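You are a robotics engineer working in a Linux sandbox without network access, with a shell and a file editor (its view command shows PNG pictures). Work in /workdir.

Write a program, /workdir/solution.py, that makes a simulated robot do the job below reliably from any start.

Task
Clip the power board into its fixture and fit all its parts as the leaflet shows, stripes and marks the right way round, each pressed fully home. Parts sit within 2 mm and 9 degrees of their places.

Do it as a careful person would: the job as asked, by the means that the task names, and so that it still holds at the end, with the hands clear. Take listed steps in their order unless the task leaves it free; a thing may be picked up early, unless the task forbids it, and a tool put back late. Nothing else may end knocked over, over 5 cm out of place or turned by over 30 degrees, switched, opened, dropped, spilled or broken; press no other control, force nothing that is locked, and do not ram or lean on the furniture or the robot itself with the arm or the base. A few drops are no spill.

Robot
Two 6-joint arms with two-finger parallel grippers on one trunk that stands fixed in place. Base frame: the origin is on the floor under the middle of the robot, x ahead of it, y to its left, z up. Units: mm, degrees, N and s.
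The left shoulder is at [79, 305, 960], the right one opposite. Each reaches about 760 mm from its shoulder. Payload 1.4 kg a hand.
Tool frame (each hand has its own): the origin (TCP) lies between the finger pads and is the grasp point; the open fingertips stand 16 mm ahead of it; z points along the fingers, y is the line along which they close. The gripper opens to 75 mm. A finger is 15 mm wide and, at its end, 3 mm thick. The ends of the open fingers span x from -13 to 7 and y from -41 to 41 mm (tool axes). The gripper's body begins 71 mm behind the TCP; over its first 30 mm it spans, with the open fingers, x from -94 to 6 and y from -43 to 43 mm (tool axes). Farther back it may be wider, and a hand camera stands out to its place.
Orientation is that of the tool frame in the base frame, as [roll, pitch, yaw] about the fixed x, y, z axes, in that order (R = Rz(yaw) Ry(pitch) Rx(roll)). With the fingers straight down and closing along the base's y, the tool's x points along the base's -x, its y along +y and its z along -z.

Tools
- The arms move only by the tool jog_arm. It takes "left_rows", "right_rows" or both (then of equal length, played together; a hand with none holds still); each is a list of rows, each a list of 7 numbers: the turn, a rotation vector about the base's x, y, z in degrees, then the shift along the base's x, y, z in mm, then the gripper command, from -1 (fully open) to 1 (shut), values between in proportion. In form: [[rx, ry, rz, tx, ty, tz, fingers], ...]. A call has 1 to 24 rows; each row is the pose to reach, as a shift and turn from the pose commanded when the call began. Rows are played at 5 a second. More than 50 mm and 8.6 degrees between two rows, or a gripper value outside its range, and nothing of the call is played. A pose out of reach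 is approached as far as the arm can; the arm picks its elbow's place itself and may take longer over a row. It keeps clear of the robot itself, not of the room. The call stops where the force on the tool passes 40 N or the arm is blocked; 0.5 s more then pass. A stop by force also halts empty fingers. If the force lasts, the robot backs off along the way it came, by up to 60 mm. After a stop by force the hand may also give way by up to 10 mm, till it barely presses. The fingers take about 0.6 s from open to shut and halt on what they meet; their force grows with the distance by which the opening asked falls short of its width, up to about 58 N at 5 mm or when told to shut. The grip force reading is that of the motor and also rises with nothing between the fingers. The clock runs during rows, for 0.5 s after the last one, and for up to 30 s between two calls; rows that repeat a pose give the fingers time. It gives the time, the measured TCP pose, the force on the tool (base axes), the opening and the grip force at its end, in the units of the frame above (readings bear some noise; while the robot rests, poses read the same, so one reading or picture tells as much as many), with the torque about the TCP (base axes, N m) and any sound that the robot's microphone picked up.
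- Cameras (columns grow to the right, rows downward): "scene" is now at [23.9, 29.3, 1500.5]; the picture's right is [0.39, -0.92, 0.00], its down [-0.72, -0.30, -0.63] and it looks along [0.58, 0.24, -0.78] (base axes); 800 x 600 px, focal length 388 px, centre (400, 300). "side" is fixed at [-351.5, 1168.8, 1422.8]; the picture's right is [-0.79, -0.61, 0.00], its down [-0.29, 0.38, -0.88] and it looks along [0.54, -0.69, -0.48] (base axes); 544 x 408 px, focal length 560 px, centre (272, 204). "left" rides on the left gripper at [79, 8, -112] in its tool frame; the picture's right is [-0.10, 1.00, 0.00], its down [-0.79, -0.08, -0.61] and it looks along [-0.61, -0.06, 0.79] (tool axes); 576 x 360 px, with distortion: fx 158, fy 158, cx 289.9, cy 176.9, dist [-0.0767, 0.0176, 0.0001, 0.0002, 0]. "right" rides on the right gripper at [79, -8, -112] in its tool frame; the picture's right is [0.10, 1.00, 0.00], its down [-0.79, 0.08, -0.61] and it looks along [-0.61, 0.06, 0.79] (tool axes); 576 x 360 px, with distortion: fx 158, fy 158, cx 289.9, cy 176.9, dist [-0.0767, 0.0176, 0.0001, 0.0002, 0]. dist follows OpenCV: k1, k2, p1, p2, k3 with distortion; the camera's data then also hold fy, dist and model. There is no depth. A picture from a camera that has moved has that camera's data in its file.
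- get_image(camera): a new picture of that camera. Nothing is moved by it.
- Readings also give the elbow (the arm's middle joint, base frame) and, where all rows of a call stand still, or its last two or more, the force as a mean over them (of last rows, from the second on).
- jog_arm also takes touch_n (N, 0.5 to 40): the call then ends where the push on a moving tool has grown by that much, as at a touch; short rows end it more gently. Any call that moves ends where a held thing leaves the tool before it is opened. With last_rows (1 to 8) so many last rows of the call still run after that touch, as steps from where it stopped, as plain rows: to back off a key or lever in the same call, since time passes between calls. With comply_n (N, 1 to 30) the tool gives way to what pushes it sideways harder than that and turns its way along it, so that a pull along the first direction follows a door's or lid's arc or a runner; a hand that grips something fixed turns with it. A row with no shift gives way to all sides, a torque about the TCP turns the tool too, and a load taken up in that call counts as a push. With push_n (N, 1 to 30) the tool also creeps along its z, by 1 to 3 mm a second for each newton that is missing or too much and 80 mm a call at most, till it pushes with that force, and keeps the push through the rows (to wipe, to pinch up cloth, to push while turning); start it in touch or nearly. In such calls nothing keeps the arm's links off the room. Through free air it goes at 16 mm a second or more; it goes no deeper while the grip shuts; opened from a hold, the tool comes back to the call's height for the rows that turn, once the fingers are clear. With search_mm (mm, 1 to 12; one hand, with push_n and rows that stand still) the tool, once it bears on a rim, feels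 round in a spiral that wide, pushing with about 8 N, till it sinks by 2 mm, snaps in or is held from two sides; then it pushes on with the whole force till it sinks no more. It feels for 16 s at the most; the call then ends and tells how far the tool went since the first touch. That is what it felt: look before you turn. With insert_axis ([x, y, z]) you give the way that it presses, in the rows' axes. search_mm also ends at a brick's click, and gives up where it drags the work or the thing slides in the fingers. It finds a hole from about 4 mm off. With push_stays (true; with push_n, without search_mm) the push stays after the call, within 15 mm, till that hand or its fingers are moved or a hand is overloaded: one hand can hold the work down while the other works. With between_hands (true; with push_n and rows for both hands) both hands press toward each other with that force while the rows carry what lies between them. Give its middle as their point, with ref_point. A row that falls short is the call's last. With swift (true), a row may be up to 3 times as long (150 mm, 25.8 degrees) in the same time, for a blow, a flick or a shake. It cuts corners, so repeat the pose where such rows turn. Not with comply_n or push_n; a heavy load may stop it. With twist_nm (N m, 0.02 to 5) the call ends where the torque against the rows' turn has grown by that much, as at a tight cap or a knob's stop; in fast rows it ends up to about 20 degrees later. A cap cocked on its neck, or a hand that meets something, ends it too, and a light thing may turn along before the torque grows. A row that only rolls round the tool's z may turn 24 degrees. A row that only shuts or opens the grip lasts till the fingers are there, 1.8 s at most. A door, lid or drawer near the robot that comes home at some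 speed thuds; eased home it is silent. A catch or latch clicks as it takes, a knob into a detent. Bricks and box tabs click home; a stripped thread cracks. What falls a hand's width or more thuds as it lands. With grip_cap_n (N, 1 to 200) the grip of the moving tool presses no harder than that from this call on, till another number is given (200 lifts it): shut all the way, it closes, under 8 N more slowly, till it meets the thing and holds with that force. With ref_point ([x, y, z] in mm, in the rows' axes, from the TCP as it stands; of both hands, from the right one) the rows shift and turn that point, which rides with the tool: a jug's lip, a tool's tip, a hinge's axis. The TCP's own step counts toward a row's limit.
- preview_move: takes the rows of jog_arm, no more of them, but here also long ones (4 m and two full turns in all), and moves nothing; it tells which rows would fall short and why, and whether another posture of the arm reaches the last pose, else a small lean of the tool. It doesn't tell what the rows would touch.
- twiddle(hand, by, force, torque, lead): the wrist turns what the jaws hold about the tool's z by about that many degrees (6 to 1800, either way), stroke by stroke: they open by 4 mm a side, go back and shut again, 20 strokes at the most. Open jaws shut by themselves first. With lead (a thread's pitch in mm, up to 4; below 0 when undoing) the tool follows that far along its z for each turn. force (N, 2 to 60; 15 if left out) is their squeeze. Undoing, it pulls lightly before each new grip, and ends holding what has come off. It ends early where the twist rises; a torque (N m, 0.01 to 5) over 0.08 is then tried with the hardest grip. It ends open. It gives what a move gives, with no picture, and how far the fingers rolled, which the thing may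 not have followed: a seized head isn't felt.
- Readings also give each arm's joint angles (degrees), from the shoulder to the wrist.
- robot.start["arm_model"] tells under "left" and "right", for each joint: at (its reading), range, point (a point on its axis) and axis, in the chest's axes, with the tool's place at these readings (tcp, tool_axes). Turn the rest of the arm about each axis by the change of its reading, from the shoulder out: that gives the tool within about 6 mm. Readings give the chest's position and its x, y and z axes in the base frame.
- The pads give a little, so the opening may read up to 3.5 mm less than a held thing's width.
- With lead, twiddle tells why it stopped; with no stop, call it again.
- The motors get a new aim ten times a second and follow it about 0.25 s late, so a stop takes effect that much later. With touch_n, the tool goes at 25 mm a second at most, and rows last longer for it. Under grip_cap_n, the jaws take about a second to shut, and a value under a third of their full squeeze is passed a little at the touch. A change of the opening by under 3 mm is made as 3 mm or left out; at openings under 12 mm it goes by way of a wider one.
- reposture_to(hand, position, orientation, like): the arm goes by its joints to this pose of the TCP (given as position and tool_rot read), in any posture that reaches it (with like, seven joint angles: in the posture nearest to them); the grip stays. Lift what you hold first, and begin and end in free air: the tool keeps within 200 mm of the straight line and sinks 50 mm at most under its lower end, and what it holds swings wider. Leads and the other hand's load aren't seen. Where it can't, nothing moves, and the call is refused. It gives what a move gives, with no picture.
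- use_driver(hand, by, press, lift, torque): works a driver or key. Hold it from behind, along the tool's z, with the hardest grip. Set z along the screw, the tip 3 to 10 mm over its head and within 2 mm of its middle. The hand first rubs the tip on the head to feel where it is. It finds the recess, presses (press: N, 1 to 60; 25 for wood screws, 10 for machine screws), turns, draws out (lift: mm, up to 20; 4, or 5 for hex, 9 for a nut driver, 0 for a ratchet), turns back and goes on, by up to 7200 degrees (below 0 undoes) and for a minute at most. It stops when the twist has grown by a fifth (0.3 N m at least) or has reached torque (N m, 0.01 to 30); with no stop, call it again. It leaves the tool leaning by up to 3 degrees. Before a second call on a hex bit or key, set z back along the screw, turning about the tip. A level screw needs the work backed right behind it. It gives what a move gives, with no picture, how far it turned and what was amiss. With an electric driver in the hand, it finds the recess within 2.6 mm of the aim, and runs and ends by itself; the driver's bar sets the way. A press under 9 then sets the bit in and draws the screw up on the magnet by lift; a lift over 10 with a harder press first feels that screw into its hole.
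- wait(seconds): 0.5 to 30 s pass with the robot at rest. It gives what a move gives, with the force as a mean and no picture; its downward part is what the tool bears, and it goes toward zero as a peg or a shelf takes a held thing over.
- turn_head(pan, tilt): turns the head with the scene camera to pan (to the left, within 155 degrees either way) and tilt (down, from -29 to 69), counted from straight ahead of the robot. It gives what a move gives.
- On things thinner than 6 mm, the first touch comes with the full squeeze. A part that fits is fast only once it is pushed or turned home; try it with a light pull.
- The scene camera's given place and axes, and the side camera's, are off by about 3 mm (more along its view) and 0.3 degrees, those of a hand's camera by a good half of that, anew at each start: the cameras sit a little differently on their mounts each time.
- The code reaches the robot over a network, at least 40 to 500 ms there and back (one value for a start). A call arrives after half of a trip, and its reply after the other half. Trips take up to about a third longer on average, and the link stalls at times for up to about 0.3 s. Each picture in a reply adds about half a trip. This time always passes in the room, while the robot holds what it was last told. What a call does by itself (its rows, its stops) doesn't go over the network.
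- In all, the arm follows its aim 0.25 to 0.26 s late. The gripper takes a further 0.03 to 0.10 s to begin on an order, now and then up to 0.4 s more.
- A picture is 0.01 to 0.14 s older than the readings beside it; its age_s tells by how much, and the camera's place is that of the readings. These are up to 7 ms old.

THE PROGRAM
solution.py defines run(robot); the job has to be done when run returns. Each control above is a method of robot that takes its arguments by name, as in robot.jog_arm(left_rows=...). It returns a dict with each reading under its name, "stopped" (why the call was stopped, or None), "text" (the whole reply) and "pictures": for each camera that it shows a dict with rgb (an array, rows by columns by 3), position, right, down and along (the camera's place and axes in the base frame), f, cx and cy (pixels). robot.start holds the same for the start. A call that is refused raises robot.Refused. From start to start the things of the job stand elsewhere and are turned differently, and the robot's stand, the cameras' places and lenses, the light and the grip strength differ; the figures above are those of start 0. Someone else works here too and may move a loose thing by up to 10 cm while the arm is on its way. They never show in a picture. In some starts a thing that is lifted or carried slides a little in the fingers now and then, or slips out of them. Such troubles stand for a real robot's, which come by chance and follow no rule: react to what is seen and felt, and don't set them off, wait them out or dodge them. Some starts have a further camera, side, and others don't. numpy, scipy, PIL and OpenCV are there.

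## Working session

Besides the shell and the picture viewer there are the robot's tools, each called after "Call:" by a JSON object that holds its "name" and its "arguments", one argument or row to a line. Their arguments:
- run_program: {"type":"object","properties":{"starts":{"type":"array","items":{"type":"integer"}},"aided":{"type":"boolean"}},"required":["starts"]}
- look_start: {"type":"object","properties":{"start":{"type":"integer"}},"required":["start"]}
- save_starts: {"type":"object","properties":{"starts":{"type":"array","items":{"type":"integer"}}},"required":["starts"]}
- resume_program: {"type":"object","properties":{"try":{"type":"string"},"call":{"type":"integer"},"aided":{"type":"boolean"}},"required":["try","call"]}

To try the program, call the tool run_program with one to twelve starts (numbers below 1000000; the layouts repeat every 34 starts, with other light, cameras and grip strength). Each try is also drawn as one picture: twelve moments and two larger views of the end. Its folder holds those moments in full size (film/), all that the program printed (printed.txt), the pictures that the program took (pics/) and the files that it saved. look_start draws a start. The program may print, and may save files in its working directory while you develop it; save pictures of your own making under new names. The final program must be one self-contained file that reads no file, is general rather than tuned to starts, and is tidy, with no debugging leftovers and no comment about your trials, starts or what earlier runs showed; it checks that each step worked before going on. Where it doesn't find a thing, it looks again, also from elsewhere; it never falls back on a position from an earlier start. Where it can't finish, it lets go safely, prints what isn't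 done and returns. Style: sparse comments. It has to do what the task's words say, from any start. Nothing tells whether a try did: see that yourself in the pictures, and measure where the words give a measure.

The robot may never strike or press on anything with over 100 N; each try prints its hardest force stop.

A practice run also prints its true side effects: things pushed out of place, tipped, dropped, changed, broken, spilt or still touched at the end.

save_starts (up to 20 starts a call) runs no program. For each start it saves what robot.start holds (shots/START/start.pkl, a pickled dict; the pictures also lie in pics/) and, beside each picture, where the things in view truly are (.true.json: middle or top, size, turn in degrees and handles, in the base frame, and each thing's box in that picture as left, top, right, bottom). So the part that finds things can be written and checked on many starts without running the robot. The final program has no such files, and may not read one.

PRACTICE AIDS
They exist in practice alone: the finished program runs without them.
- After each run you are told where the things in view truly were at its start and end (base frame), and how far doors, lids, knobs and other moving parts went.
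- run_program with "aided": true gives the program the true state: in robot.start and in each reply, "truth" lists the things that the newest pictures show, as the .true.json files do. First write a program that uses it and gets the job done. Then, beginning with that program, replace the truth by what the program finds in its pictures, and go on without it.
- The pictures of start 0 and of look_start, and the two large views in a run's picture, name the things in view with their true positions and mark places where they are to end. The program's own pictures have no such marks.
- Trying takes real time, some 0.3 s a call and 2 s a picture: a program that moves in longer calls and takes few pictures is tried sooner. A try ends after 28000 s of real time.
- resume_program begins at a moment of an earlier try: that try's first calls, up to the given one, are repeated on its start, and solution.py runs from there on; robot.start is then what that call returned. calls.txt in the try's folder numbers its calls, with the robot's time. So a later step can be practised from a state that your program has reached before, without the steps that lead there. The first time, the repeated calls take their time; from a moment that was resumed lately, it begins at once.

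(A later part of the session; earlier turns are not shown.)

Call:
{"name": "run_program", "arguments": {
  "starts": [533,535,536,537,541,542,543,531,534,523,524,525]
}}

```text
start 533: the program ran to its end; ended at 3090 s after 1634 calls; force stops 1, the hardest at 50 N; side effects: none; picture: runs/053_start533/film.png
truly, at the start (base frame, mm): power board middle [560.0, 473.0, 763.0], turned -179.0 degrees; signal header middle [423.0, -83.0, 746.0], turned 145.0 degrees; small capacitor middle [446.0, 145.0, 749.0], turned 87.0 degrees; small capacitor middle [464.0, -247.0, 748.0], turned -101.0 degrees; board relay middle [496.0, 44.0, 754.0], turned 81.0 degrees; board relay middle [327.0, 74.0, 753.0], turned 2.0 degrees; ring choke middle [539.0, 135.0, 759.0], turned 117.0 degrees; transformer middle [653.0, -25.0, 759.0], turned -4.0 degrees; three-way terminal middle [332.0, 152.0, 747.0], turned 133.0 degrees; four-way terminal middle [369.0, -267.0, 747.0], turned -115.0 degrees; large capacitor middle [255.0, 379.0, 752.0], turned 103.0 degrees; large capacitor middle [484.0, 141.0, 754.0], turned 8.0 degrees; finned regulator middle [351.0, 5.0, 751.0], turned -34.0 degrees; cartridge fuse middle [440.0, 217.0, 757.0], turned -155.0 degrees; front right swing clip middle [482.0, -16.0, 759.0], turned to 0.0 degrees (shut 0.0, open 90.0); narrow kitting plate middle [341.0, 381.0, 744.0], turned -81.0 degrees
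truly, at the end (base frame, mm): power board middle [497.0, 97.0, 760.0], turned -81.0 degrees; signal header middle [503.0, 14.0, 757.0], turned -80.0 degrees; small capacitor middle [495.0, 65.0, 762.0], turned -82.0 degrees; small capacitor middle [499.0, 40.0, 762.0], turned 101.0 degrees; board relay middle [454.0, 71.0, 759.0], turned -80.0 degrees; board relay middle [448.0, 109.0, 759.0], turned -81.0 degrees; ring choke middle [479.0, 161.0, 763.0], turned -81.0 degrees; transformer middle [534.0, 83.0, 765.0], turned -81.0 degrees; three-way terminal middle [441.0, 153.0, 759.0], turned -82.0 degrees; four-way terminal middle [461.0, 27.0, 759.0], turned -81.0 degrees; large capacitor middle [520.0, 169.0, 770.0], turned -81.0 degrees; large capacitor middle [526.0, 134.0, 770.0], turned -81.0 degrees; finned regulator middle [542.0, 33.0, 768.0], turned -80.0 degrees; cartridge fuse middle [487.0, 112.0, 766.0], turned 99.0 degrees; narrow kitting plate middle [341.0, 381.0, 744.0], turned -81.0 degrees
truly, parts that move: front right swing clip turns from 0 (shut) to 90 (open) degrees: 0 at the start, 0 to 90 on the way, 90 at the end; back right swing clip turns from 0 (shut) to 90 (open) degrees: 0 at the start, 0 to 90 on the way, 90 at the end; front left swing clip turns from 0 (shut) to 90 (open) degrees: 0 at the start, 0 to 90 on the way, 90 at the end; back left swing clip turns from 0 (shut) to 90 (open) degrees: 0 at the start, 0 to 90 on the way, 90 at the end

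start 535: the program ran to its end; ended at 2423 s after 1196 calls; force stops 0; side effects: none; picture: runs/053_start535/film.png
truly, at the start (base frame, mm): power board middle [342.0, 422.0, 756.0], turned 46.0 degrees; signal header middle [334.0, -520.0, 746.0], turned -119.0 degrees; small capacitor middle [344.0, -216.0, 748.0], turned 153.0 degrees; small capacitor middle [558.0, -238.0, 748.0], turned -146.0 degrees; board relay middle [254.0, -392.0, 753.0], turned -164.0 degrees; board relay middle [213.0, -187.0, 753.0], turned 174.0 degrees; ring choke middle [568.0, -4.0, 756.0], turned 139.0 degrees; transformer middle [241.0, -45.0, 759.0], turned 39.0 degrees; three-way terminal middle [210.0, 141.0, 747.0], turned -152.0 degrees; four-way terminal middle [256.0, -281.0, 747.0], turned -68.0 degrees; large capacitor middle [436.0, 48.0, 754.0], turned -163.0 degrees; large capacitor middle [267.0, -202.0, 752.0], turned -168.0 degrees; finned regulator middle [633.0, -273.0, 751.0], turned -42.0 degrees; cartridge fuse middle [399.0, -281.0, 754.0], turned -28.0 degrees; front left swing clip middle [358.0, 91.0, 759.0], turned to 0.0 degrees (shut 0.0, open 90.0); back left swing clip middle [422.0, 95.0, 759.0], turned to 0.0 degrees (shut 0.0, open 90.0)
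truly, at the end (base frame, mm): power board middle [398.0, -16.0, 760.0], turned -86.0 degrees; signal header middle [397.0, -100.0, 757.0], turned -86.0 degrees; small capacitor middle [393.0, -48.0, 762.0], turned -90.0 degrees; small capacitor middle [395.0, -73.0, 762.0], turned 94.0 degrees; board relay middle [353.0, -38.0, 759.0], turned -86.0 degrees; board relay middle [350.0, 1.0, 759.0], turned -86.0 degrees; ring choke middle [386.0, 49.0, 763.0], turned 93.0 degrees; transformer middle [434.0, -33.0, 765.0], turned -86.0 degrees; three-way terminal middle [348.0, 45.0, 759.0], turned -87.0 degrees; four-way terminal middle [356.0, -83.0, 759.0], turned -86.0 degrees; large capacitor middle [431.0, 19.0, 769.0], turned -86.0 degrees; large capacitor middle [428.0, 54.0, 769.0], turned -86.0 degrees; finned regulator middle [438.0, -83.0, 768.0], turned -87.0 degrees; cartridge fuse middle [390.0, 0.0, 766.0], turned -86.0 degrees; narrow kitting plate middle [238.0, 332.0, 744.0], turned -92.0 degrees
truly, parts that move: front left swing clip turns from 0 (shut) to 90 (open) degrees: 0 at the start, 0 to 90 on the way, 90 at the end; back left swing clip turns from 0 (shut) to 90 (open) degrees: 0 at the start, 0 to 90 on the way, 90 at the end; front right swing clip turns from 0 (shut) to 90 (open) degrees: 0 at the start, 0 to 90 on the way, 90 at the end; back right swing clip turns from 0 (shut) to 90 (open) degrees: 0 at the start, 0 to 90 on the way, 90 at the end

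start 536: the program ran to its end; ended at 4166 s after 1845 calls; force stops 0; side effects: none; picture: runs/053_start536/film.png
truly, at the start (base frame, mm): power board middle [616.0, 329.0, 764.0], turned -84.0 degrees; signal header middle [532.0, 157.0, 748.0], turned 111.0 degrees; small capacitor middle [706.0, -103.0, 748.0], turned -36.0 degrees; small capacitor middle [417.0, -132.0, 748.0], turned -145.0 degrees; board relay middle [440.0, -36.0, 753.0], turned -1.0 degrees; board relay middle [693.0, -303.0, 753.0], turned 129.0 degrees; ring choke middle [359.0, 63.0, 756.0], turned 80.0 degrees; transformer middle [487.0, -238.0, 760.0], turned 123.0 degrees; three-way terminal middle [304.0, 271.0, 747.0], turned 98.0 degrees; four-way terminal middle [394.0, 5.0, 747.0], turned 11.0 degrees; large capacitor middle [418.0, 586.0, 752.0], turned 100.0 degrees; large capacitor middle [349.0, 169.0, 752.0], turned -93.0 degrees; finned regulator middle [573.0, -319.0, 751.0], turned 109.0 degrees; cartridge fuse middle [572.0, 81.0, 746.0], turned 11.0 degrees; front left swing clip middle [476.0, 231.0, 759.0], turned to 0.0 degrees (shut 0.0, open 90.0); front right swing clip middle [526.0, 19.0, 759.0], turned to 0.0 degrees (shut 0.0, open 90.0)
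truly, at the end (base frame, mm): power board middle [532.0, 132.0, 760.0], turned -77.0 degrees; signal header middle [545.0, 50.0, 757.0], turned -77.0 degrees; small capacitor middle [539.0, 75.0, 762.0], turned 106.0 degrees; small capacitor middle [533.0, 100.0, 762.0], turned -76.0 degrees; board relay middle [483.0, 141.0, 759.0], turned -77.0 degrees; board relay middle [492.0, 103.0, 759.0], turned -77.0 degrees; ring choke middle [511.0, 198.0, 763.0], turned 103.0 degrees; transformer middle [183.0, 32.0, 65.0], turned 50.0 degrees; three-way terminal middle [473.0, 184.0, 759.0], turned -76.0 degrees; four-way terminal middle [502.0, 59.0, 759.0], turned -77.0 degrees; large capacitor middle [193.0, -111.0, 58.0], turned -75.0 degrees; large capacitor middle [559.0, 172.0, 769.0], turned -77.0 degrees; finned regulator middle [583.0, 72.0, 768.0], turned -75.0 degrees; cartridge fuse middle [522.0, 147.0, 766.0], turned -77.0 degrees; narrow kitting plate middle [355.0, 404.0, 744.0], turned -77.0 degrees
truly, parts that move: front left swing clip turns from 0 (shut) to 90 (open) degrees: 0 at the start, 0 to 90 on the way, 90 at the end; front right swing clip turns from 0 (shut) to 90 (open) degrees: 0 at the start, 0 to 90 on the way, 90 at the end; back left swing clip turns from 0 (shut) to 90 (open) degrees: 0 at the start, 0 to 90 on the way, 90 at the end; back right swing clip turns from 0 (shut) to 90 (open) degrees: 0 at the start, 0 to 90 on the way, 90 at the end
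Not done: fit the transformer (no transformer is to be seen).
Not done: fit the large capacitor (no large capacitor is to be seen).
Not begun: see that all parts sit right

start 537: the program ran to its end; ended at 2728 s after 1280 calls; force stops 0; side effects: none; picture: runs/053_start537/film.png
truly, at the start (base frame, mm): power board middle [481.0, 308.0, 763.0], turned 36.0 degrees; signal header middle [499.0, -337.0, 746.0], turned -125.0 degrees; small capacitor middle [600.0, -171.0, 748.0], turned 47.0 degrees; small capacitor middle [639.0, 94.0, 748.0], turned -130.0 degrees; board relay middle [469.0, -418.0, 753.0], turned 143.0 degrees; board relay middle [431.0, -94.0, 753.0], turned -168.0 degrees; ring choke middle [268.0, -27.0, 756.0], turned 97.0 degrees; transformer middle [323.0, -371.0, 759.0], turned 161.0 degrees; three-way terminal middle [220.0, 494.0, 747.0], turned 8.0 degrees; four-way terminal middle [290.0, -221.0, 747.0], turned -56.0 degrees; large capacitor middle [261.0, 126.0, 752.0], turned -37.0 degrees; large capacitor middle [565.0, 105.0, 752.0], turned 111.0 degrees; finned regulator middle [595.0, -98.0, 751.0], turned 45.0 degrees; cartridge fuse middle [461.0, 157.0, 746.0], turned 41.0 degrees; front left swing clip middle [398.0, 179.0, 759.0], turned to 0.0 degrees (shut 0.0, open 90.0); front right swing clip middle [421.0, -37.0, 759.0], turned to 0.0 degrees (shut 0.0, open 90.0)
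truly, at the end (base frame, mm): power board middle [441.0, 74.0, 760.0], turned -84.0 degrees; signal header middle [443.0, -9.0, 757.0], turned -82.0 degrees; small capacitor middle [440.0, 17.0, 762.0], turned 97.0 degrees; small capacitor middle [438.0, 41.0, 762.0], turned -85.0 degrees; board relay middle [398.0, 51.0, 759.0], turned -85.0 degrees; board relay middle [393.0, 89.0, 759.0], turned -84.0 degrees; ring choke middle [426.0, 137.0, 763.0], turned 96.0 degrees; transformer middle [478.0, 58.0, 765.0], turned -84.0 degrees; three-way terminal middle [389.0, 133.0, 759.0], turned -84.0 degrees; four-way terminal middle [402.0, 6.0, 759.0], turned -84.0 degrees; large capacitor middle [469.0, 146.0, 769.0], turned -84.0 degrees; large capacitor middle [473.0, 109.0, 770.0], turned -84.0 degrees; finned regulator middle [484.0, 8.0, 768.0], turned -84.0 degrees; cartridge fuse middle [433.0, 89.0, 766.0], turned -84.0 degrees; narrow kitting plate middle [299.0, 366.0, 744.0], turned -84.0 degrees
truly, parts that move: front left swing clip turns from 0 (shut) to 90 (open) degrees: 0 at the start, 0 to 90 on the way, 90 at the end; front right swing clip turns from 0 (shut) to 90 (open) degrees: 0 at the start, 0 to 90 on the way, 90 at the end; back right swing clip turns from 0 (shut) to 90 (open) degrees: 0 at the start, 0 to 90 on the way, 90 at the end; back left swing clip turns from 0 (shut) to 90 (open) degrees: 0 at the start, 0 to 90 on the way, 90 at the end

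start 541: the program ran to its end; ended at 3276 s after 1827 calls; force stops 1, the hardest at 48 N; side effects: pb relay2 on the floor; pb relay1 is still touched; picture: runs/053_start541/film.png
truly, at the start (base frame, mm): power board middle [583.0, 443.0, 766.0], turned -155.0 degrees; signal header middle [682.0, -290.0, 746.0], turned 164.0 degrees; small capacitor middle [380.0, -52.0, 748.0], turned -35.0 degrees; small capacitor middle [554.0, -437.0, 748.0], turned 53.0 degrees; board relay middle [381.0, -130.0, 753.0], turned 163.0 degrees; board relay middle [379.0, -173.0, 753.0], turned -89.0 degrees; ring choke middle [499.0, 98.0, 750.0], turned -175.0 degrees; transformer middle [498.0, 54.0, 760.0], turned 135.0 degrees; three-way terminal middle [343.0, 485.0, 747.0], turned 46.0 degrees; four-way terminal middle [385.0, -394.0, 747.0], turned 105.0 degrees; large capacitor middle [348.0, 62.0, 752.0], turned 41.0 degrees; large capacitor middle [653.0, 12.0, 752.0], turned 80.0 degrees; finned regulator middle [652.0, -152.0, 751.0], turned -125.0 degrees; cartridge fuse middle [493.0, -159.0, 745.0], turned -114.0 degrees; narrow kitting plate middle [365.0, 313.0, 744.0], turned -84.0 degrees; front right swing clip middle [487.0, -91.0, 759.0], turned to 0.0 degrees (shut 0.0, open 90.0)
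truly, at the end (base frame, mm): power board middle [516.0, 14.0, 768.0], turned -88.0 degrees; signal header middle [505.0, -81.0, 768.0], turned -82.0 degrees; small capacitor middle [503.0, -20.0, 769.0], turned -88.0 degrees; small capacitor middle [1518.0, 7.0, 828.0], turned 162.0 degrees; board relay middle [458.0, 37.0, 763.0], turned -84.0 degrees; board relay middle [-2941.0, -5.0, 6.0], turned -153.0 degrees; ring choke middle [506.0, 80.0, 765.0], turned -88.0 degrees; transformer middle [365.0, 8.0, 759.0], turned -161.0 degrees; three-way terminal middle [343.0, 485.0, 747.0], turned 46.0 degrees; four-way terminal middle [473.0, -52.0, 764.0], turned -89.0 degrees; large capacitor middle [348.0, 62.0, 752.0], turned 41.0 degrees; large capacitor middle [652.0, 10.0, 752.0], turned -134.0 degrees; finned regulator middle [652.0, -152.0, 751.0], turned -125.0 degrees; cartridge fuse middle [508.0, 29.0, 772.0], turned 92.0 degrees; front left swing clip middle [468.0, 123.0, 759.0], turned to 90.0 degrees (shut 0.0, open 90.0); back left swing clip middle [526.0, 130.0, 759.0], turned to 45.1 degrees (shut 0.0, open 90.0)
truly, parts that move: front right swing clip turns from 0 (shut) to 90 (open) degrees: 0 at the start, 0 to 90 on the way, 3.9 at the end; front left swing clip turns from 0 (shut) to 90 (open) degrees: 0 at the start, 0 to 90 on the way, 90 at the end; back left swing clip turns from 0 (shut) to 90 (open) degrees: 0 at the start, 0 to 90 on the way, 45.1 at the end; back right swing clip turns from 0 (shut) to 90 (open) degrees: 0 at the start, 0 to 90 on the way, 50.9 at the end
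Not done: fit the four-way terminal (the relay doesn't go in).
cap

start 542: the program ran to its end; ended at 2462 s after 1258 calls; force stops 0; side effects: none; picture: runs/053_start542/film.png
truly, at the start (base frame, mm): power board middle [617.0, 394.0, 763.0], turned 0.0 degrees; signal header middle [344.0, -405.0, 746.0], turned -175.0 degrees; small capacitor middle [292.0, -277.0, 748.0], turned 171.0 degrees; small capacitor middle [455.0, -392.0, 748.0], turned -179.0 degrees; board relay middle [616.0, -31.0, 753.0], turned 39.0 degrees; board relay middle [244.0, -174.0, 753.0], turned -157.0 degrees; ring choke middle [606.0, 133.0, 756.0], turned -123.0 degrees; transformer middle [574.0, -244.0, 759.0], turned -149.0 degrees; three-way terminal middle [407.0, 416.0, 747.0], turned 151.0 degrees; four-way terminal middle [286.0, -88.0, 747.0], turned -68.0 degrees; large capacitor middle [437.0, 67.0, 754.0], turned 22.0 degrees; large capacitor middle [286.0, 40.0, 752.0], turned 170.0 degrees; finned regulator middle [583.0, -135.0, 751.0], turned -70.0 degrees; cartridge fuse middle [348.0, -106.0, 745.0], turned -153.0 degrees; front left swing clip middle [412.0, 146.0, 759.0], turned to 0.0 degrees (shut 0.0, open 90.0); back left swing clip middle [475.0, 146.0, 759.0], turned to 0.0 degrees (shut 0.0, open 90.0)
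truly, at the end (base frame, mm): power board middle [442.0, 37.0, 760.0], turned -90.0 degrees; signal header middle [435.0, -47.0, 757.0], turned -90.0 degrees; small capacitor middle [434.0, 5.0, 762.0], turned -91.0 degrees; small capacitor middle [434.0, -20.0, 762.0], turned 93.0 degrees; board relay middle [396.0, 58.0, 759.0], turned -91.0 degrees; board relay middle [395.0, 19.0, 759.0], turned -90.0 degrees; ring choke middle [436.0, 103.0, 763.0], turned -91.0 degrees; transformer middle [477.0, 17.0, 765.0], turned -90.0 degrees; three-way terminal middle [397.0, 101.0, 759.0], turned -91.0 degrees; four-way terminal middle [396.0, -27.0, 759.0], turned -90.0 degrees; large capacitor middle [477.0, 105.0, 770.0], turned -90.0 degrees; large capacitor middle [477.0, 69.0, 770.0], turned -90.0 degrees; finned regulator middle [477.0, -33.0, 768.0], turned -91.0 degrees; cartridge fuse middle [435.0, 53.0, 766.0], turned -90.0 degrees; narrow kitting plate middle [335.0, 343.0, 744.0], turned -90.0 degrees
truly, parts that move: front left swing clip turns from 0 (shut) to 90 (open) degrees: 0 at the start, 0 to 90 on the way, 90 at the end; back left swing clip turns from 0 (shut) to 90 (open) degrees: 0 at the start, 0 to 90 on the way, 90 at the end; front right swing clip turns from 0 (shut) to 90 (open) degrees: 0 at the start, 0 to 90 on the way, 90 at the end; back right swing clip turns from 0 (shut) to 90 (open) degrees: 0 at the start, 0 to 90 on the way, 90 at the end

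start 543: the program ran to its end; ended at 2351 s after 1257 calls; force stops 1, the hardest at 43 N; side effects: none; picture: runs/053_start543/film.png
truly, at the start (base frame, mm): power board middle [462.0, 464.0, 765.0], turned -18.0 degrees; signal header middle [602.0, 42.0, 746.0], turned -163.0 degrees; small capacitor middle [489.0, -143.0, 748.0], turned 96.0 degrees; small capacitor middle [665.0, -192.0, 748.0], turned -36.0 degrees; board relay middle [328.0, -211.0, 753.0], turned 135.0 degrees; board relay middle [684.0, -302.0, 753.0], turned 48.0 degrees; ring choke middle [348.0, 113.0, 756.0], turned 37.0 degrees; transformer middle [347.0, -153.0, 759.0], turned 108.0 degrees; three-way terminal middle [263.0, 415.0, 747.0], turned -156.0 degrees; four-way terminal middle [355.0, -391.0, 747.0], turned -169.0 degrees; large capacitor middle [487.0, -18.0, 754.0], turned 40.0 degrees; large capacitor middle [358.0, -75.0, 752.0], turned 2.0 degrees; finned regulator middle [535.0, -420.0, 751.0], turned -113.0 degrees; cartridge fuse middle [364.0, -263.0, 745.0], turned -146.0 degrees; front left swing clip middle [447.0, 132.0, 759.0], turned to 0.0 degrees (shut 0.0, open 90.0); front right swing clip middle [474.0, -84.0, 759.0], turned to 0.0 degrees (shut 0.0, open 90.0)
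truly, at the end (base frame, mm): power board middle [492.0, 28.0, 760.0], turned -83.0 degrees; signal header middle [495.0, -55.0, 757.0], turned -83.0 degrees; small capacitor middle [489.0, -5.0, 762.0], turned -82.0 degrees; small capacitor middle [492.0, -29.0, 762.0], turned 99.0 degrees; board relay middle [444.0, 42.0, 759.0], turned -83.0 degrees; board relay middle [448.0, 3.0, 759.0], turned -83.0 degrees; ring choke middle [477.0, 93.0, 763.0], turned -82.0 degrees; transformer middle [529.0, 13.0, 765.0], turned -82.0 degrees; three-way terminal middle [438.0, 86.0, 759.0], turned -83.0 degrees; four-way terminal middle [454.0, -41.0, 759.0], turned -83.0 degrees; large capacitor middle [519.0, 100.0, 769.0], turned -83.0 degrees; large capacitor middle [523.0, 65.0, 770.0], turned -83.0 degrees; finned regulator middle [536.0, -37.0, 768.0], turned -82.0 degrees; cartridge fuse middle [483.0, 44.0, 766.0], turned -83.0 degrees; narrow kitting plate middle [345.0, 317.0, 744.0], turned -83.0 degrees
truly, parts that move: front left swing clip turns from 0 (shut) to 90 (open) degrees: 0 at the start, 0 to 90 on the way, 90 at the end; front right swing clip turns from 0 (shut) to 90 (open) degrees: 0 at the start, 0 to 90 on the way, 90 at the end; back right swing clip turns from 0 (shut) to 90 (open) degrees: 0 at the start, 0 to 90 on the way, 90 at the end; back left swing clip turns from 0 (shut) to 90 (open) degrees: 0 at the start, 0 to 90 on the way, 90 at the end

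start 531: the program ran to its end; ended at 3307 s after 1420 calls; force stops 1, the hardest at 80 N; side effects: none; picture: runs/053_start531/film.png
truly, at the start (base frame, mm): power board middle [544.0, 402.0, 767.0], turned 101.0 degrees; signal header middle [406.0, -309.0, 746.0], turned -28.0 degrees; small capacitor middle [372.0, -31.0, 748.0], turned -141.0 degrees; small capacitor middle [605.0, -161.0, 759.0], turned -106.0 degrees; board relay middle [510.0, 55.0, 754.0], turned -154.0 degrees; board relay middle [604.0, -354.0, 753.0], turned 165.0 degrees; ring choke middle [401.0, 37.0, 756.0], turned 145.0 degrees; transformer middle [764.0, -194.0, 759.0], turned -170.0 degrees; three-way terminal middle [371.0, 104.0, 747.0], turned 10.0 degrees; four-way terminal middle [694.0, -236.0, 747.0], turned 63.0 degrees; large capacitor middle [314.0, 172.0, 752.0], turned -100.0 degrees; large capacitor middle [280.0, 260.0, 752.0], turned -145.0 degrees; finned regulator middle [451.0, -314.0, 751.0], turned -10.0 degrees; cartridge fuse middle [435.0, -66.0, 745.0], turned 164.0 degrees; front left swing clip middle [465.0, 192.0, 759.0], turned to 0.0 degrees (shut 0.0, open 90.0); back left swing clip middle [527.0, 204.0, 759.0], turned to 0.0 degrees (shut 0.0, open 90.0)
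truly, at the end (base frame, mm): power board middle [516.0, 91.0, 760.0], turned -80.0 degrees; signal header middle [524.0, 8.0, 757.0], turned -78.0 degrees; small capacitor middle [514.0, 58.0, 762.0], turned -80.0 degrees; small capacitor middle [519.0, 33.0, 762.0], turned 100.0 degrees; board relay middle [467.0, 102.0, 759.0], turned -79.0 degrees; board relay middle [474.0, 64.0, 759.0], turned -79.0 degrees; ring choke middle [497.0, 155.0, 763.0], turned 101.0 degrees; transformer middle [764.0, -194.0, 759.0], turned -170.0 degrees; three-way terminal middle [459.0, 146.0, 759.0], turned -80.0 degrees; four-way terminal middle [482.0, 20.0, 759.0], turned -80.0 degrees; large capacitor middle [544.0, 129.0, 770.0], turned -80.0 degrees; large capacitor middle [538.0, 164.0, 770.0], turned -80.0 degrees; finned regulator middle [563.0, 28.0, 768.0], turned -79.0 degrees; cartridge fuse middle [506.0, 106.0, 766.0], turned -80.0 degrees; narrow kitting plate middle [352.0, 370.0, 744.0], turned -79.0 degrees
truly, parts that move: front left swing clip turns from 0 (shut) to 90 (open) degrees: 0 at the start, 0 to 90 on the way, 90 at the end; back left swing clip turns from 0 (shut) to 90 (open) degrees: 0 at the start, 0 to 90 on the way, 90 at the end; front right swing clip turns from 0 (shut) to 90 (open) degrees: 0 at the start, 0 to 90 on the way, 90 at the end; back right swing clip turns from 0 (shut) to 90 (open) degrees: 0 at the start, 0 to 90 on the way, 90 at the end
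Not done: fit the transformer (the transformer can't be got at).
Not done: see that all parts sit right (the transformer can't be got at).

start 534: the program ran to its end; ended at 4248 s after 1566 calls; force stops 0; side effects: none; picture: runs/053_start534/film.png
truly, at the start (base frame, mm): power board middle [548.0, 269.0, 766.0], turned -100.0 degrees; signal header middle [471.0, -248.0, 754.0], turned -145.0 degrees; small capacitor middle [684.0, -143.0, 748.0], turned -175.0 degrees; small capacitor middle [639.0, -121.0, 748.0], turned 177.0 degrees; board relay middle [365.0, -41.0, 753.0], turned 137.0 degrees; board relay middle [523.0, -32.0, 754.0], turned -55.0 degrees; ring choke middle [343.0, 410.0, 756.0], turned -163.0 degrees; transformer middle [607.0, -380.0, 762.0], turned 135.0 degrees; three-way terminal middle [354.0, 193.0, 756.0], turned 105.0 degrees; four-way terminal middle [377.0, -129.0, 747.0], turned 148.0 degrees; large capacitor middle [417.0, 559.0, 752.0], turned -113.0 degrees; large capacitor middle [508.0, 34.0, 754.0], turned -176.0 degrees; finned regulator middle [385.0, -334.0, 751.0], turned 52.0 degrees; cartridge fuse middle [356.0, 58.0, 745.0], turned 33.0 degrees; narrow kitting plate middle [354.0, 232.0, 744.0], turned -93.0 degrees; front left swing clip middle [469.0, 145.0, 759.0], turned to 0.0 degrees (shut 0.0, open 90.0)
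truly, at the end (base frame, mm): power board middle [515.0, 42.0, 760.0], turned -82.0 degrees; signal header middle [483.0, 236.0, 746.0], turned 80.0 degrees; small capacitor middle [516.0, -15.0, 762.0], turned 98.0 degrees; small capacitor middle [513.0, 9.0, 762.0], turned -83.0 degrees; board relay middle [365.0, -41.0, 753.0], turned 137.0 degrees; board relay middle [467.0, 56.0, 759.0], turned -83.0 degrees; ring choke middle [499.0, 106.0, 763.0], turned 98.0 degrees; transformer middle [375.0, -240.0, 761.0], turned 41.0 degrees; three-way terminal middle [354.0, 193.0, 756.0], turned 105.0 degrees; four-way terminal middle [377.0, -133.0, 748.0], turned 148.0 degrees; large capacitor middle [417.0, 559.0, 752.0], turned -113.0 degrees; large capacitor middle [429.0, 346.0, 752.0], turned -11.0 degrees; finned regulator middle [385.0, -334.0, 751.0], turned 52.0 degrees; cartridge fuse middle [506.0, 57.0, 766.0], turned 98.0 degrees
truly, parts that move: front left swing clip turns from 0 (shut) to 90 (open) degrees: 0 at the start, 0 to 90 on the way, 90 at the end; front right swing clip turns from 0 (shut) to 90 (open) degrees: 0 at the start, 0 to 90 on the way, 90 at the end; back right swing clip turns from 0 (shut) to 90 (open) degrees: 0 at the start, 0 to 90 on the way, 90 at the end; back left swing clip turns from 0 (shut) to 90 (open) degrees: 0 at the start, 0 to 90 on the way, 90 at the end
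Not done: fit the header (the left hand doesn't get to where it should).
Not done: fit the relay (the relay is not where it was).
Not begun: fit the four-way terminal, fit the three-way terminal, fit the transformer, fit the regulator, fit the large capacitor, fit the large capacitor, see that all parts sit right

start 523: the program ran to its end; ended at 4174 s after 1923 calls; force stops 0; side effects: none; picture: runs/053_start523/film.png
truly, at the start (base frame, mm): power board middle [715.0, 42.0, 765.0], turned 77.0 degrees; signal header middle [403.0, -430.0, 746.0], turned -91.0 degrees; small capacitor middle [358.0, -185.0, 748.0], turned 76.0 degrees; small capacitor middle [258.0, -425.0, 748.0], turned -114.0 degrees; board relay middle [228.0, -669.0, 753.0], turned 160.0 degrees; board relay middle [210.0, -429.0, 753.0], turned 93.0 degrees; ring choke middle [347.0, -262.0, 756.0], turned 75.0 degrees; transformer middle [280.0, -300.0, 759.0], turned -37.0 degrees; three-way terminal middle [480.0, 39.0, 747.0], turned -128.0 degrees; four-way terminal middle [565.0, -575.0, 747.0], turned 162.0 degrees; large capacitor middle [541.0, -311.0, 754.0], turned 142.0 degrees; large capacitor middle [440.0, -61.0, 752.0], turned 110.0 degrees; finned regulator middle [512.0, -356.0, 754.0], turned -37.0 degrees; cartridge fuse middle [624.0, -359.0, 745.0], turned -139.0 degrees; front right swing clip middle [422.0, -359.0, 759.0], turned to 0.0 degrees (shut 0.0, open 90.0); wide kitting plate middle [331.0, -531.0, 749.0], turned -118.0 degrees
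truly, at the end (base frame, mm): power board middle [506.0, -283.0, 760.0], turned -122.0 degrees; signal header middle [457.0, -350.0, 757.0], turned -121.0 degrees; small capacitor middle [483.0, -307.0, 762.0], turned -121.0 degrees; small capacitor middle [470.0, -328.0, 762.0], turned 63.0 degrees; board relay middle [458.0, -275.0, 759.0], turned -122.0 degrees; board relay middle [478.0, -242.0, 759.0], turned -123.0 degrees; ring choke middle [535.0, -224.0, 763.0], turned -124.0 degrees; transformer middle [525.0, -319.0, 765.0], turned -122.0 degrees; three-way terminal middle [501.0, -205.0, 759.0], turned -122.0 degrees; four-way terminal middle [434.0, -314.0, 759.0], turned -123.0 degrees; large capacitor middle [415.0, -160.0, 752.0], turned 30.0 degrees; large capacitor middle [440.0, -61.0, 752.0], turned 110.0 degrees; finned regulator middle [585.0, -75.0, 762.0], turned -158.0 degrees; cartridge fuse middle [509.0, -266.0, 767.0], turned -122.0 degrees; wide kitting plate middle [331.0, -531.0, 749.0], turned -118.0 degrees; front right swing clip middle [428.0, -358.0, 759.0], turned to 90.0 degrees (shut 0.0, open 90.0)
truly, parts that move: front right swing clip turns from 0 (shut) to 90 (open) degrees: 0 at the start, 0 to 90 on the way, 90 at the end; front left swing clip turns from 0 (shut) to 90 (open) degrees: 0 at the start, 0 to 90 on the way, 90 at the end; back left swing clip turns from 0 (shut) to 90 (open) degrees: 0 at the start, 0 to 90 on the way, 90 at the end; back right swing clip turns from 0 (shut) to 90 (open) degrees: 0 at the start, 0 to 90 on the way, 90 at the end
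Not done: fit the regulator (the regulator doesn't go in).
Not begun: fit the large capacitor, fit the large capacitor, see that all parts sit right

start 524: the program ran to its end; ended at 3059 s after 1591 calls; force stops 0; side effects: none; picture: runs/053_start524/film.png
truly, at the start (base frame, mm): power board middle [528.0, 434.0, 767.0], turned -60.0 degrees; signal header middle [545.0, -21.0, 746.0], turned -81.0 degrees; small capacitor middle [417.0, 107.0, 749.0], turned 47.0 degrees; small capacitor middle [502.0, -220.0, 748.0], turned 91.0 degrees; board relay middle [505.0, -86.0, 753.0], turned -36.0 degrees; board relay middle [210.0, -25.0, 753.0], turned -16.0 degrees; ring choke middle [211.0, 374.0, 756.0], turned -94.0 degrees; transformer middle [244.0, 45.0, 759.0], turned 163.0 degrees; three-way terminal middle [302.0, 531.0, 747.0], turned 156.0 degrees; four-way terminal middle [349.0, -67.0, 749.0], turned 37.0 degrees; large capacitor middle [386.0, 119.0, 754.0], turned 0.0 degrees; large capacitor middle [227.0, 528.0, 752.0], turned -80.0 degrees; finned regulator middle [593.0, -193.0, 751.0], turned -30.0 degrees; cartridge fuse middle [444.0, 24.0, 746.0], turned -93.0 degrees; front left swing clip middle [367.0, 195.0, 759.0], turned to 0.0 degrees (shut 0.0, open 90.0); back left swing clip middle [431.0, 196.0, 759.0], turned to 0.0 degrees (shut 0.0, open 90.0)
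truly, at the end (base frame, mm): power board middle [401.0, 86.0, 760.0], turned -89.0 degrees; signal header middle [395.0, 3.0, 757.0], turned -89.0 degrees; small capacitor middle [394.0, 54.0, 762.0], turned -90.0 degrees; small capacitor middle [395.0, 29.0, 762.0], turned 91.0 degrees; board relay middle [355.0, 106.0, 759.0], turned -91.0 degrees; board relay middle [355.0, 67.0, 759.0], turned -89.0 degrees; ring choke middle [394.0, 155.0, 763.0], turned -89.0 degrees; transformer middle [436.0, 67.0, 765.0], turned -89.0 degrees; three-way terminal middle [354.0, 150.0, 759.0], turned -89.0 degrees; four-way terminal middle [356.0, 22.0, 759.0], turned -90.0 degrees; large capacitor middle [435.0, 118.0, 769.0], turned -89.0 degrees; large capacitor middle [435.0, 155.0, 769.0], turned -89.0 degrees; finned regulator middle [437.0, 17.0, 768.0], turned -89.0 degrees; cartridge fuse middle [394.0, 103.0, 766.0], turned 91.0 degrees; narrow kitting plate middle [287.0, 390.0, 744.0], turned -89.0 degrees
truly, parts that move: front left swing clip turns from 0 (shut) to 90 (open) degrees: 0 at the start, 0 to 90 on the way, 90 at the end; back left swing clip turns from 0 (shut) to 90 (open) degrees: 0 at the start, 0 to 90 on the way, 90 at the end; front right swing clip turns from 0 (shut) to 90 (open) degrees: 0 at the start, 0 to 90 on the way, 90 at the end; back right swing clip turns from 0 (shut) to 90 (open) degrees: 0 at the start, 0 to 90 on the way, 90 at the end

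start 525: the program ran to its end; ended at 3222 s after 1684 calls; force stops 0; side effects: none; picture: runs/053_start525/film.png
truly, at the start (base frame, mm): power board middle [607.0, 344.0, 765.0], turned 58.0 degrees; signal header middle [420.0, -438.0, 746.0], turned 145.0 degrees; small capacitor middle [245.0, -371.0, 748.0], turned -8.0 degrees; small capacitor middle [497.0, -131.0, 748.0], turned 78.0 degrees; board relay middle [280.0, -35.0, 753.0], turned 151.0 degrees; board relay middle [538.0, -186.0, 753.0], turned -94.0 degrees; ring choke middle [465.0, 175.0, 756.0], turned 5.0 degrees; transformer middle [573.0, -130.0, 759.0], turned 106.0 degrees; three-way terminal middle [247.0, 97.0, 747.0], turned -84.0 degrees; four-way terminal middle [198.0, -418.0, 747.0], turned -162.0 degrees; large capacitor middle [419.0, -7.0, 754.0], turned 143.0 degrees; large capacitor middle [310.0, 187.0, 752.0], turned 108.0 degrees; finned regulator middle [216.0, -188.0, 751.0], turned 11.0 degrees; cartridge fuse middle [387.0, -108.0, 753.0], turned 66.0 degrees; front left swing clip middle [415.0, 141.0, 759.0], turned to 0.0 degrees (shut 0.0, open 90.0); back left swing clip middle [478.0, 129.0, 759.0], turned to 0.0 degrees (shut 0.0, open 90.0)
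truly, at the end (base frame, mm): power board middle [425.0, 28.0, 760.0], turned -101.0 degrees; signal header middle [403.0, -53.0, 757.0], turned -100.0 degrees; small capacitor middle [408.0, -27.0, 762.0], turned 80.0 degrees; small capacitor middle [413.0, -2.0, 762.0], turned -100.0 degrees; board relay middle [384.0, 56.0, 759.0], turned -101.0 degrees; board relay middle [376.0, 17.0, 759.0], turned -101.0 degrees; ring choke middle [431.0, 94.0, 763.0], turned -100.0 degrees; transformer middle [456.0, 1.0, 765.0], turned -101.0 degrees; three-way terminal middle [392.0, 99.0, 759.0], turned -100.0 degrees; four-way terminal middle [368.0, -26.0, 759.0], turned -101.0 degrees; large capacitor middle [466.0, 52.0, 769.0], turned -101.0 degrees; large capacitor middle [472.0, 88.0, 769.0], turned -101.0 degrees; finned regulator middle [447.0, -48.0, 768.0], turned -100.0 degrees; cartridge fuse middle [422.0, 45.0, 766.0], turned -101.0 degrees; narrow kitting plate middle [375.0, 348.0, 744.0], turned -101.0 degrees
truly, parts that move: front left swing clip turns from 0 (shut) to 90 (open) degrees: 0 at the start, 0 to 90 on the way, 90 at the end; back left swing clip turns from 0 (shut) to 90 (open) degrees: 0 at the start, 0 to 90 on the way, 90 at the end; front right swing clip turns from 0 (shut) to 90 (open) degrees: 0 at the start, 0 to 90 on the way, 90 at the end; back right swing clip turns from 0 (shut) to 90 (open) degrees: 0 at the start, 0 to 90 on the way, 90 at the end
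```

```bash
cd /workdir; ls; wc -l src/*.py; ls runs | tail -15
```

```text
__pycache__
bad.pkl
build.py
cal.pkl
cr.py
crop.py
dabs.py
dbg.py
dev.py
devsol.py
dl.py
ds.py
e1.py
e18a.py
e18b.py
e18c.py
e18d.py
e2.py
e3.py
e4.py
e5.py
e6.py
e7.py
e8.py
e_.py
ed.py
ev.log
ev.pkl
ev.py
evs.py
exp.py
final.py
fits.py
full.py
geo.py
gv.py
kin.py
last.sh
lg.py
lib.py
lr.py
mem.log
mkdev.py
mock.py
mont.py
o1.txt
o2.txt
odd.pkl
off.py
ortho.py
ov.py
p1.py
p2.py
p3.py
p4.py
p5.py
p6.py
pics
rot.py
runs
shots
sit.pkl
sm.py
solution.py
src
src_bak13
src_bak15
src_bak16
src_bak17
src_ctx10
st.py
start0
sv.py
t1.py
t10.py
t100.py
t101.py
t102.py
t103.py
t104.py
t105.py
t106.py
t107.py
t108.py
t109.py
t11.py
t110.py
t111.py
t112.py
t113.py
t114.py
t115.py
t116.py
t117.py
t118.py
t119.py
t12.py
t120.py
t121.py
t122.py
t123.py
t124.py
t125.py
t126.py
t127.py
t128.py
t129.py
t13.py
t130.py
t14.py
t15.py
t16.py
t17.py
t18.py
t19.py
t2.py
t20.py
t21.py
t22.py
t23.py
t24.py
t25.py
t26.py
t27.py
t28.py
t3.py
t30.py
t31.py
t32.py
t33.py
t34.py
t4.py
t40.py
t41.py
t42.py
t43.py
t44.py
t45.py
t46.py
t47.py
t48.py
t49.py
t5.py
t50.py
t51.py
t52.py
t53.py
t54.py
t6.py
t60.py
t61.py
t62.py
t63.py
t64.py
t7.py
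t70.py
t71.py
t72.py
t73.py
t74.py
t75.py
t76.py
t77.py
t78.py
t79.py
t8.py
t80.py
t81.py
t82.py
t83.py
t84.py
t85.py
t86.py
t87.py
t88.py
t89.py
t9.py
t90.py
t91.py
t92.py
t93.py
t94.py
t95.py
t96.py
t97.py
t98.py
tab.py
tl.py
tl2.py
tn.py
tune.py
v
vz.py
vz2.py
wt.py
   199 src/a_geometry.py
   466 src/b_models.py
   460 src/c_vision.py
   331 src/d_robot.py
   127 src/e_grasps.py
   348 src/f_cell.py
   338 src/g_find.py
   210 src/h_plan.py
   480 src/i_work.py
   326 src/j_job.py
  3285 total
052_start330
052_start58
052_start92
053_start523
053_start524
053_start525
053_start531
053_start533
053_start534
053_start535
053_start536
053_start537
053_start541
053_start542
053_start543
```

```bash
cd /workdir; cat build.py; cat lg.py; cat sm.py
```

```text
import glob,sys,re,time
s=''.join(open(f).read() for f in sorted(glob.glob('/workdir/src/*.py')))
open('/workdir/lib.py','w').write(s)
H='note|weighed|identified|furnished|charted|dabbed|pressed|turned_round|planned|troubled|learned|slid'
t=re.sub(rf'\n    def ({H})\(self.*\):\n        (pass|return x)\n','',s)
t=t.replace('self.slid(norm(a - b, axis=1).mean())','norm(a - b, axis=1).mean()')
t=re.sub(rf'(?m)^ +self\.(bench\.)?({H})\(.*\n','',t)
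assert not re.search(rf'\b({H})\(',t);compile(t,'final','exec')
open('/workdir/final.py','w').write(t)
if sys.argv[1:]==['final']: open('/workdir/solution.py','w').write(t)
elif sys.argv[1:2]==['logged']:
    e=open('/workdir/exp.py').read().replace("import sys; sys.path.insert(0,'/workdir')\n",'import sys\n').replace('from dev import fixture_from,things\n','')
    e=e[:e.index('        if not hasattr(s,\'piv\')')]+"        return ''\n"+e[e.index('    def note('):e.index('def load(')]+e[e.index('def txt('):e.index('def go(')]
    e=e.replace("            return r\n        return f","            with open('replies.pkl','ab') as o: pickle.dump((k,kw,{**r,'pictures':{c:{**p,'rgb':None} for c,p in r.get('pictures',{}).items()}}),o)\n            return r\n        return f")
    e+=f'''
import lib
CAP[0]=9000;WALL[0]={int(time.time())+int(sys.argv[2])}
def attempt(s,step,tries=10):
    s.stage=getattr(s,'stage',-1)+1;s.mishap=s.mishap and Trouble(str(s.mishap));s.mark(f'{{s.stage}} '+([n for n,_ in s.steps()]+['x'])[s.stage]);return Job.attempt(s,step,tries)
Dev.attempt=attempt
def run(robot):
    pickle.dump(robot.start,open('start.pkl','wb'));b=begin(robot);lib.Job=lambda r:b
    try: lib.run(robot);b.mark('end')
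    except SystemExit: b.log('FAILED cap');print('cap')
'''
    open('/workdir/solution.py','w').write(f"import sys, types\nfor name, text in (('lib', {s!r}), ('exp', {e!r})):\n    module = sys.modules[name] = types.ModuleType(name)\n    exec(compile(text, name + '.py', 'exec'), module.__dict__)\nrun = module.run\n")
import sys,glob,re
run=sorted(glob.glob(f'runs/{sys.argv[1]}*'))[0] if not glob.glob(f'runs/{sys.argv[1]}') else f'runs/{sys.argv[1]}';a,b=map(float,sys.argv[2:4]);drop=sys.argv[4] if len(sys.argv)>4 else 'board 0|fixture 0|furn'
dabs=[]
for l in open(run+'/log.txt'):
    m=re.match(r'(\d+) ',l)
    if m: t=int(m[1])
    if not a<=t<=b or re.search(drop,l): continue
    l=re.sub(r'\s+',' ',l).replace('[ ','[').replace('np.int64','').replace('array','').replace('. ',' ').replace('.]',']').replace('-0 ','0 ').replace(', ',',').replace(' 0.',' .').replace('-0.','-.')
    if ' dab ' in l: dabs.append(l);continue
    if dabs: print(dabs[-1],'z:',' '.join(d.split(']')[1].split()[-1] for d in dabs[:-1]));dabs=[]
    print(l[:170])
import sys,glob,re
for run in sorted(glob.glob(f'runs/{sys.argv[1]}*')):
    print('#',run[5:],end='')
    txt=open(run+'/log.txt').read()
    for l in txt.split('\n'):
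        if m:=re.match(r'(\d+) == (\w+) ?(.*?) call (\d+)',l): print(f' {m[2]}@{m[1]}',end='');last=l
        elif m:=re.match(r'\d+ TROUBLE (?:the )?(.*)',l): print(f' <{m[1]}>',end='')
        elif 'FAILED' in l: print(' FAILED',end='')
        elif '!!' in l: print(' !'+('arm' if 'other arm' in l else 'body' if 'body' in l else 'joint' if 'joint' in l else l.split('!!')[1][3:60]),end='')
    print(' |',last.split('call')[1]);
    for m in re.finditer(r'(File "[^\n]*\n[^\n]*\n(?:[ ~^]*\n)?\w*(Error|Refused)[^\n]*)',txt): print(m[1])
```

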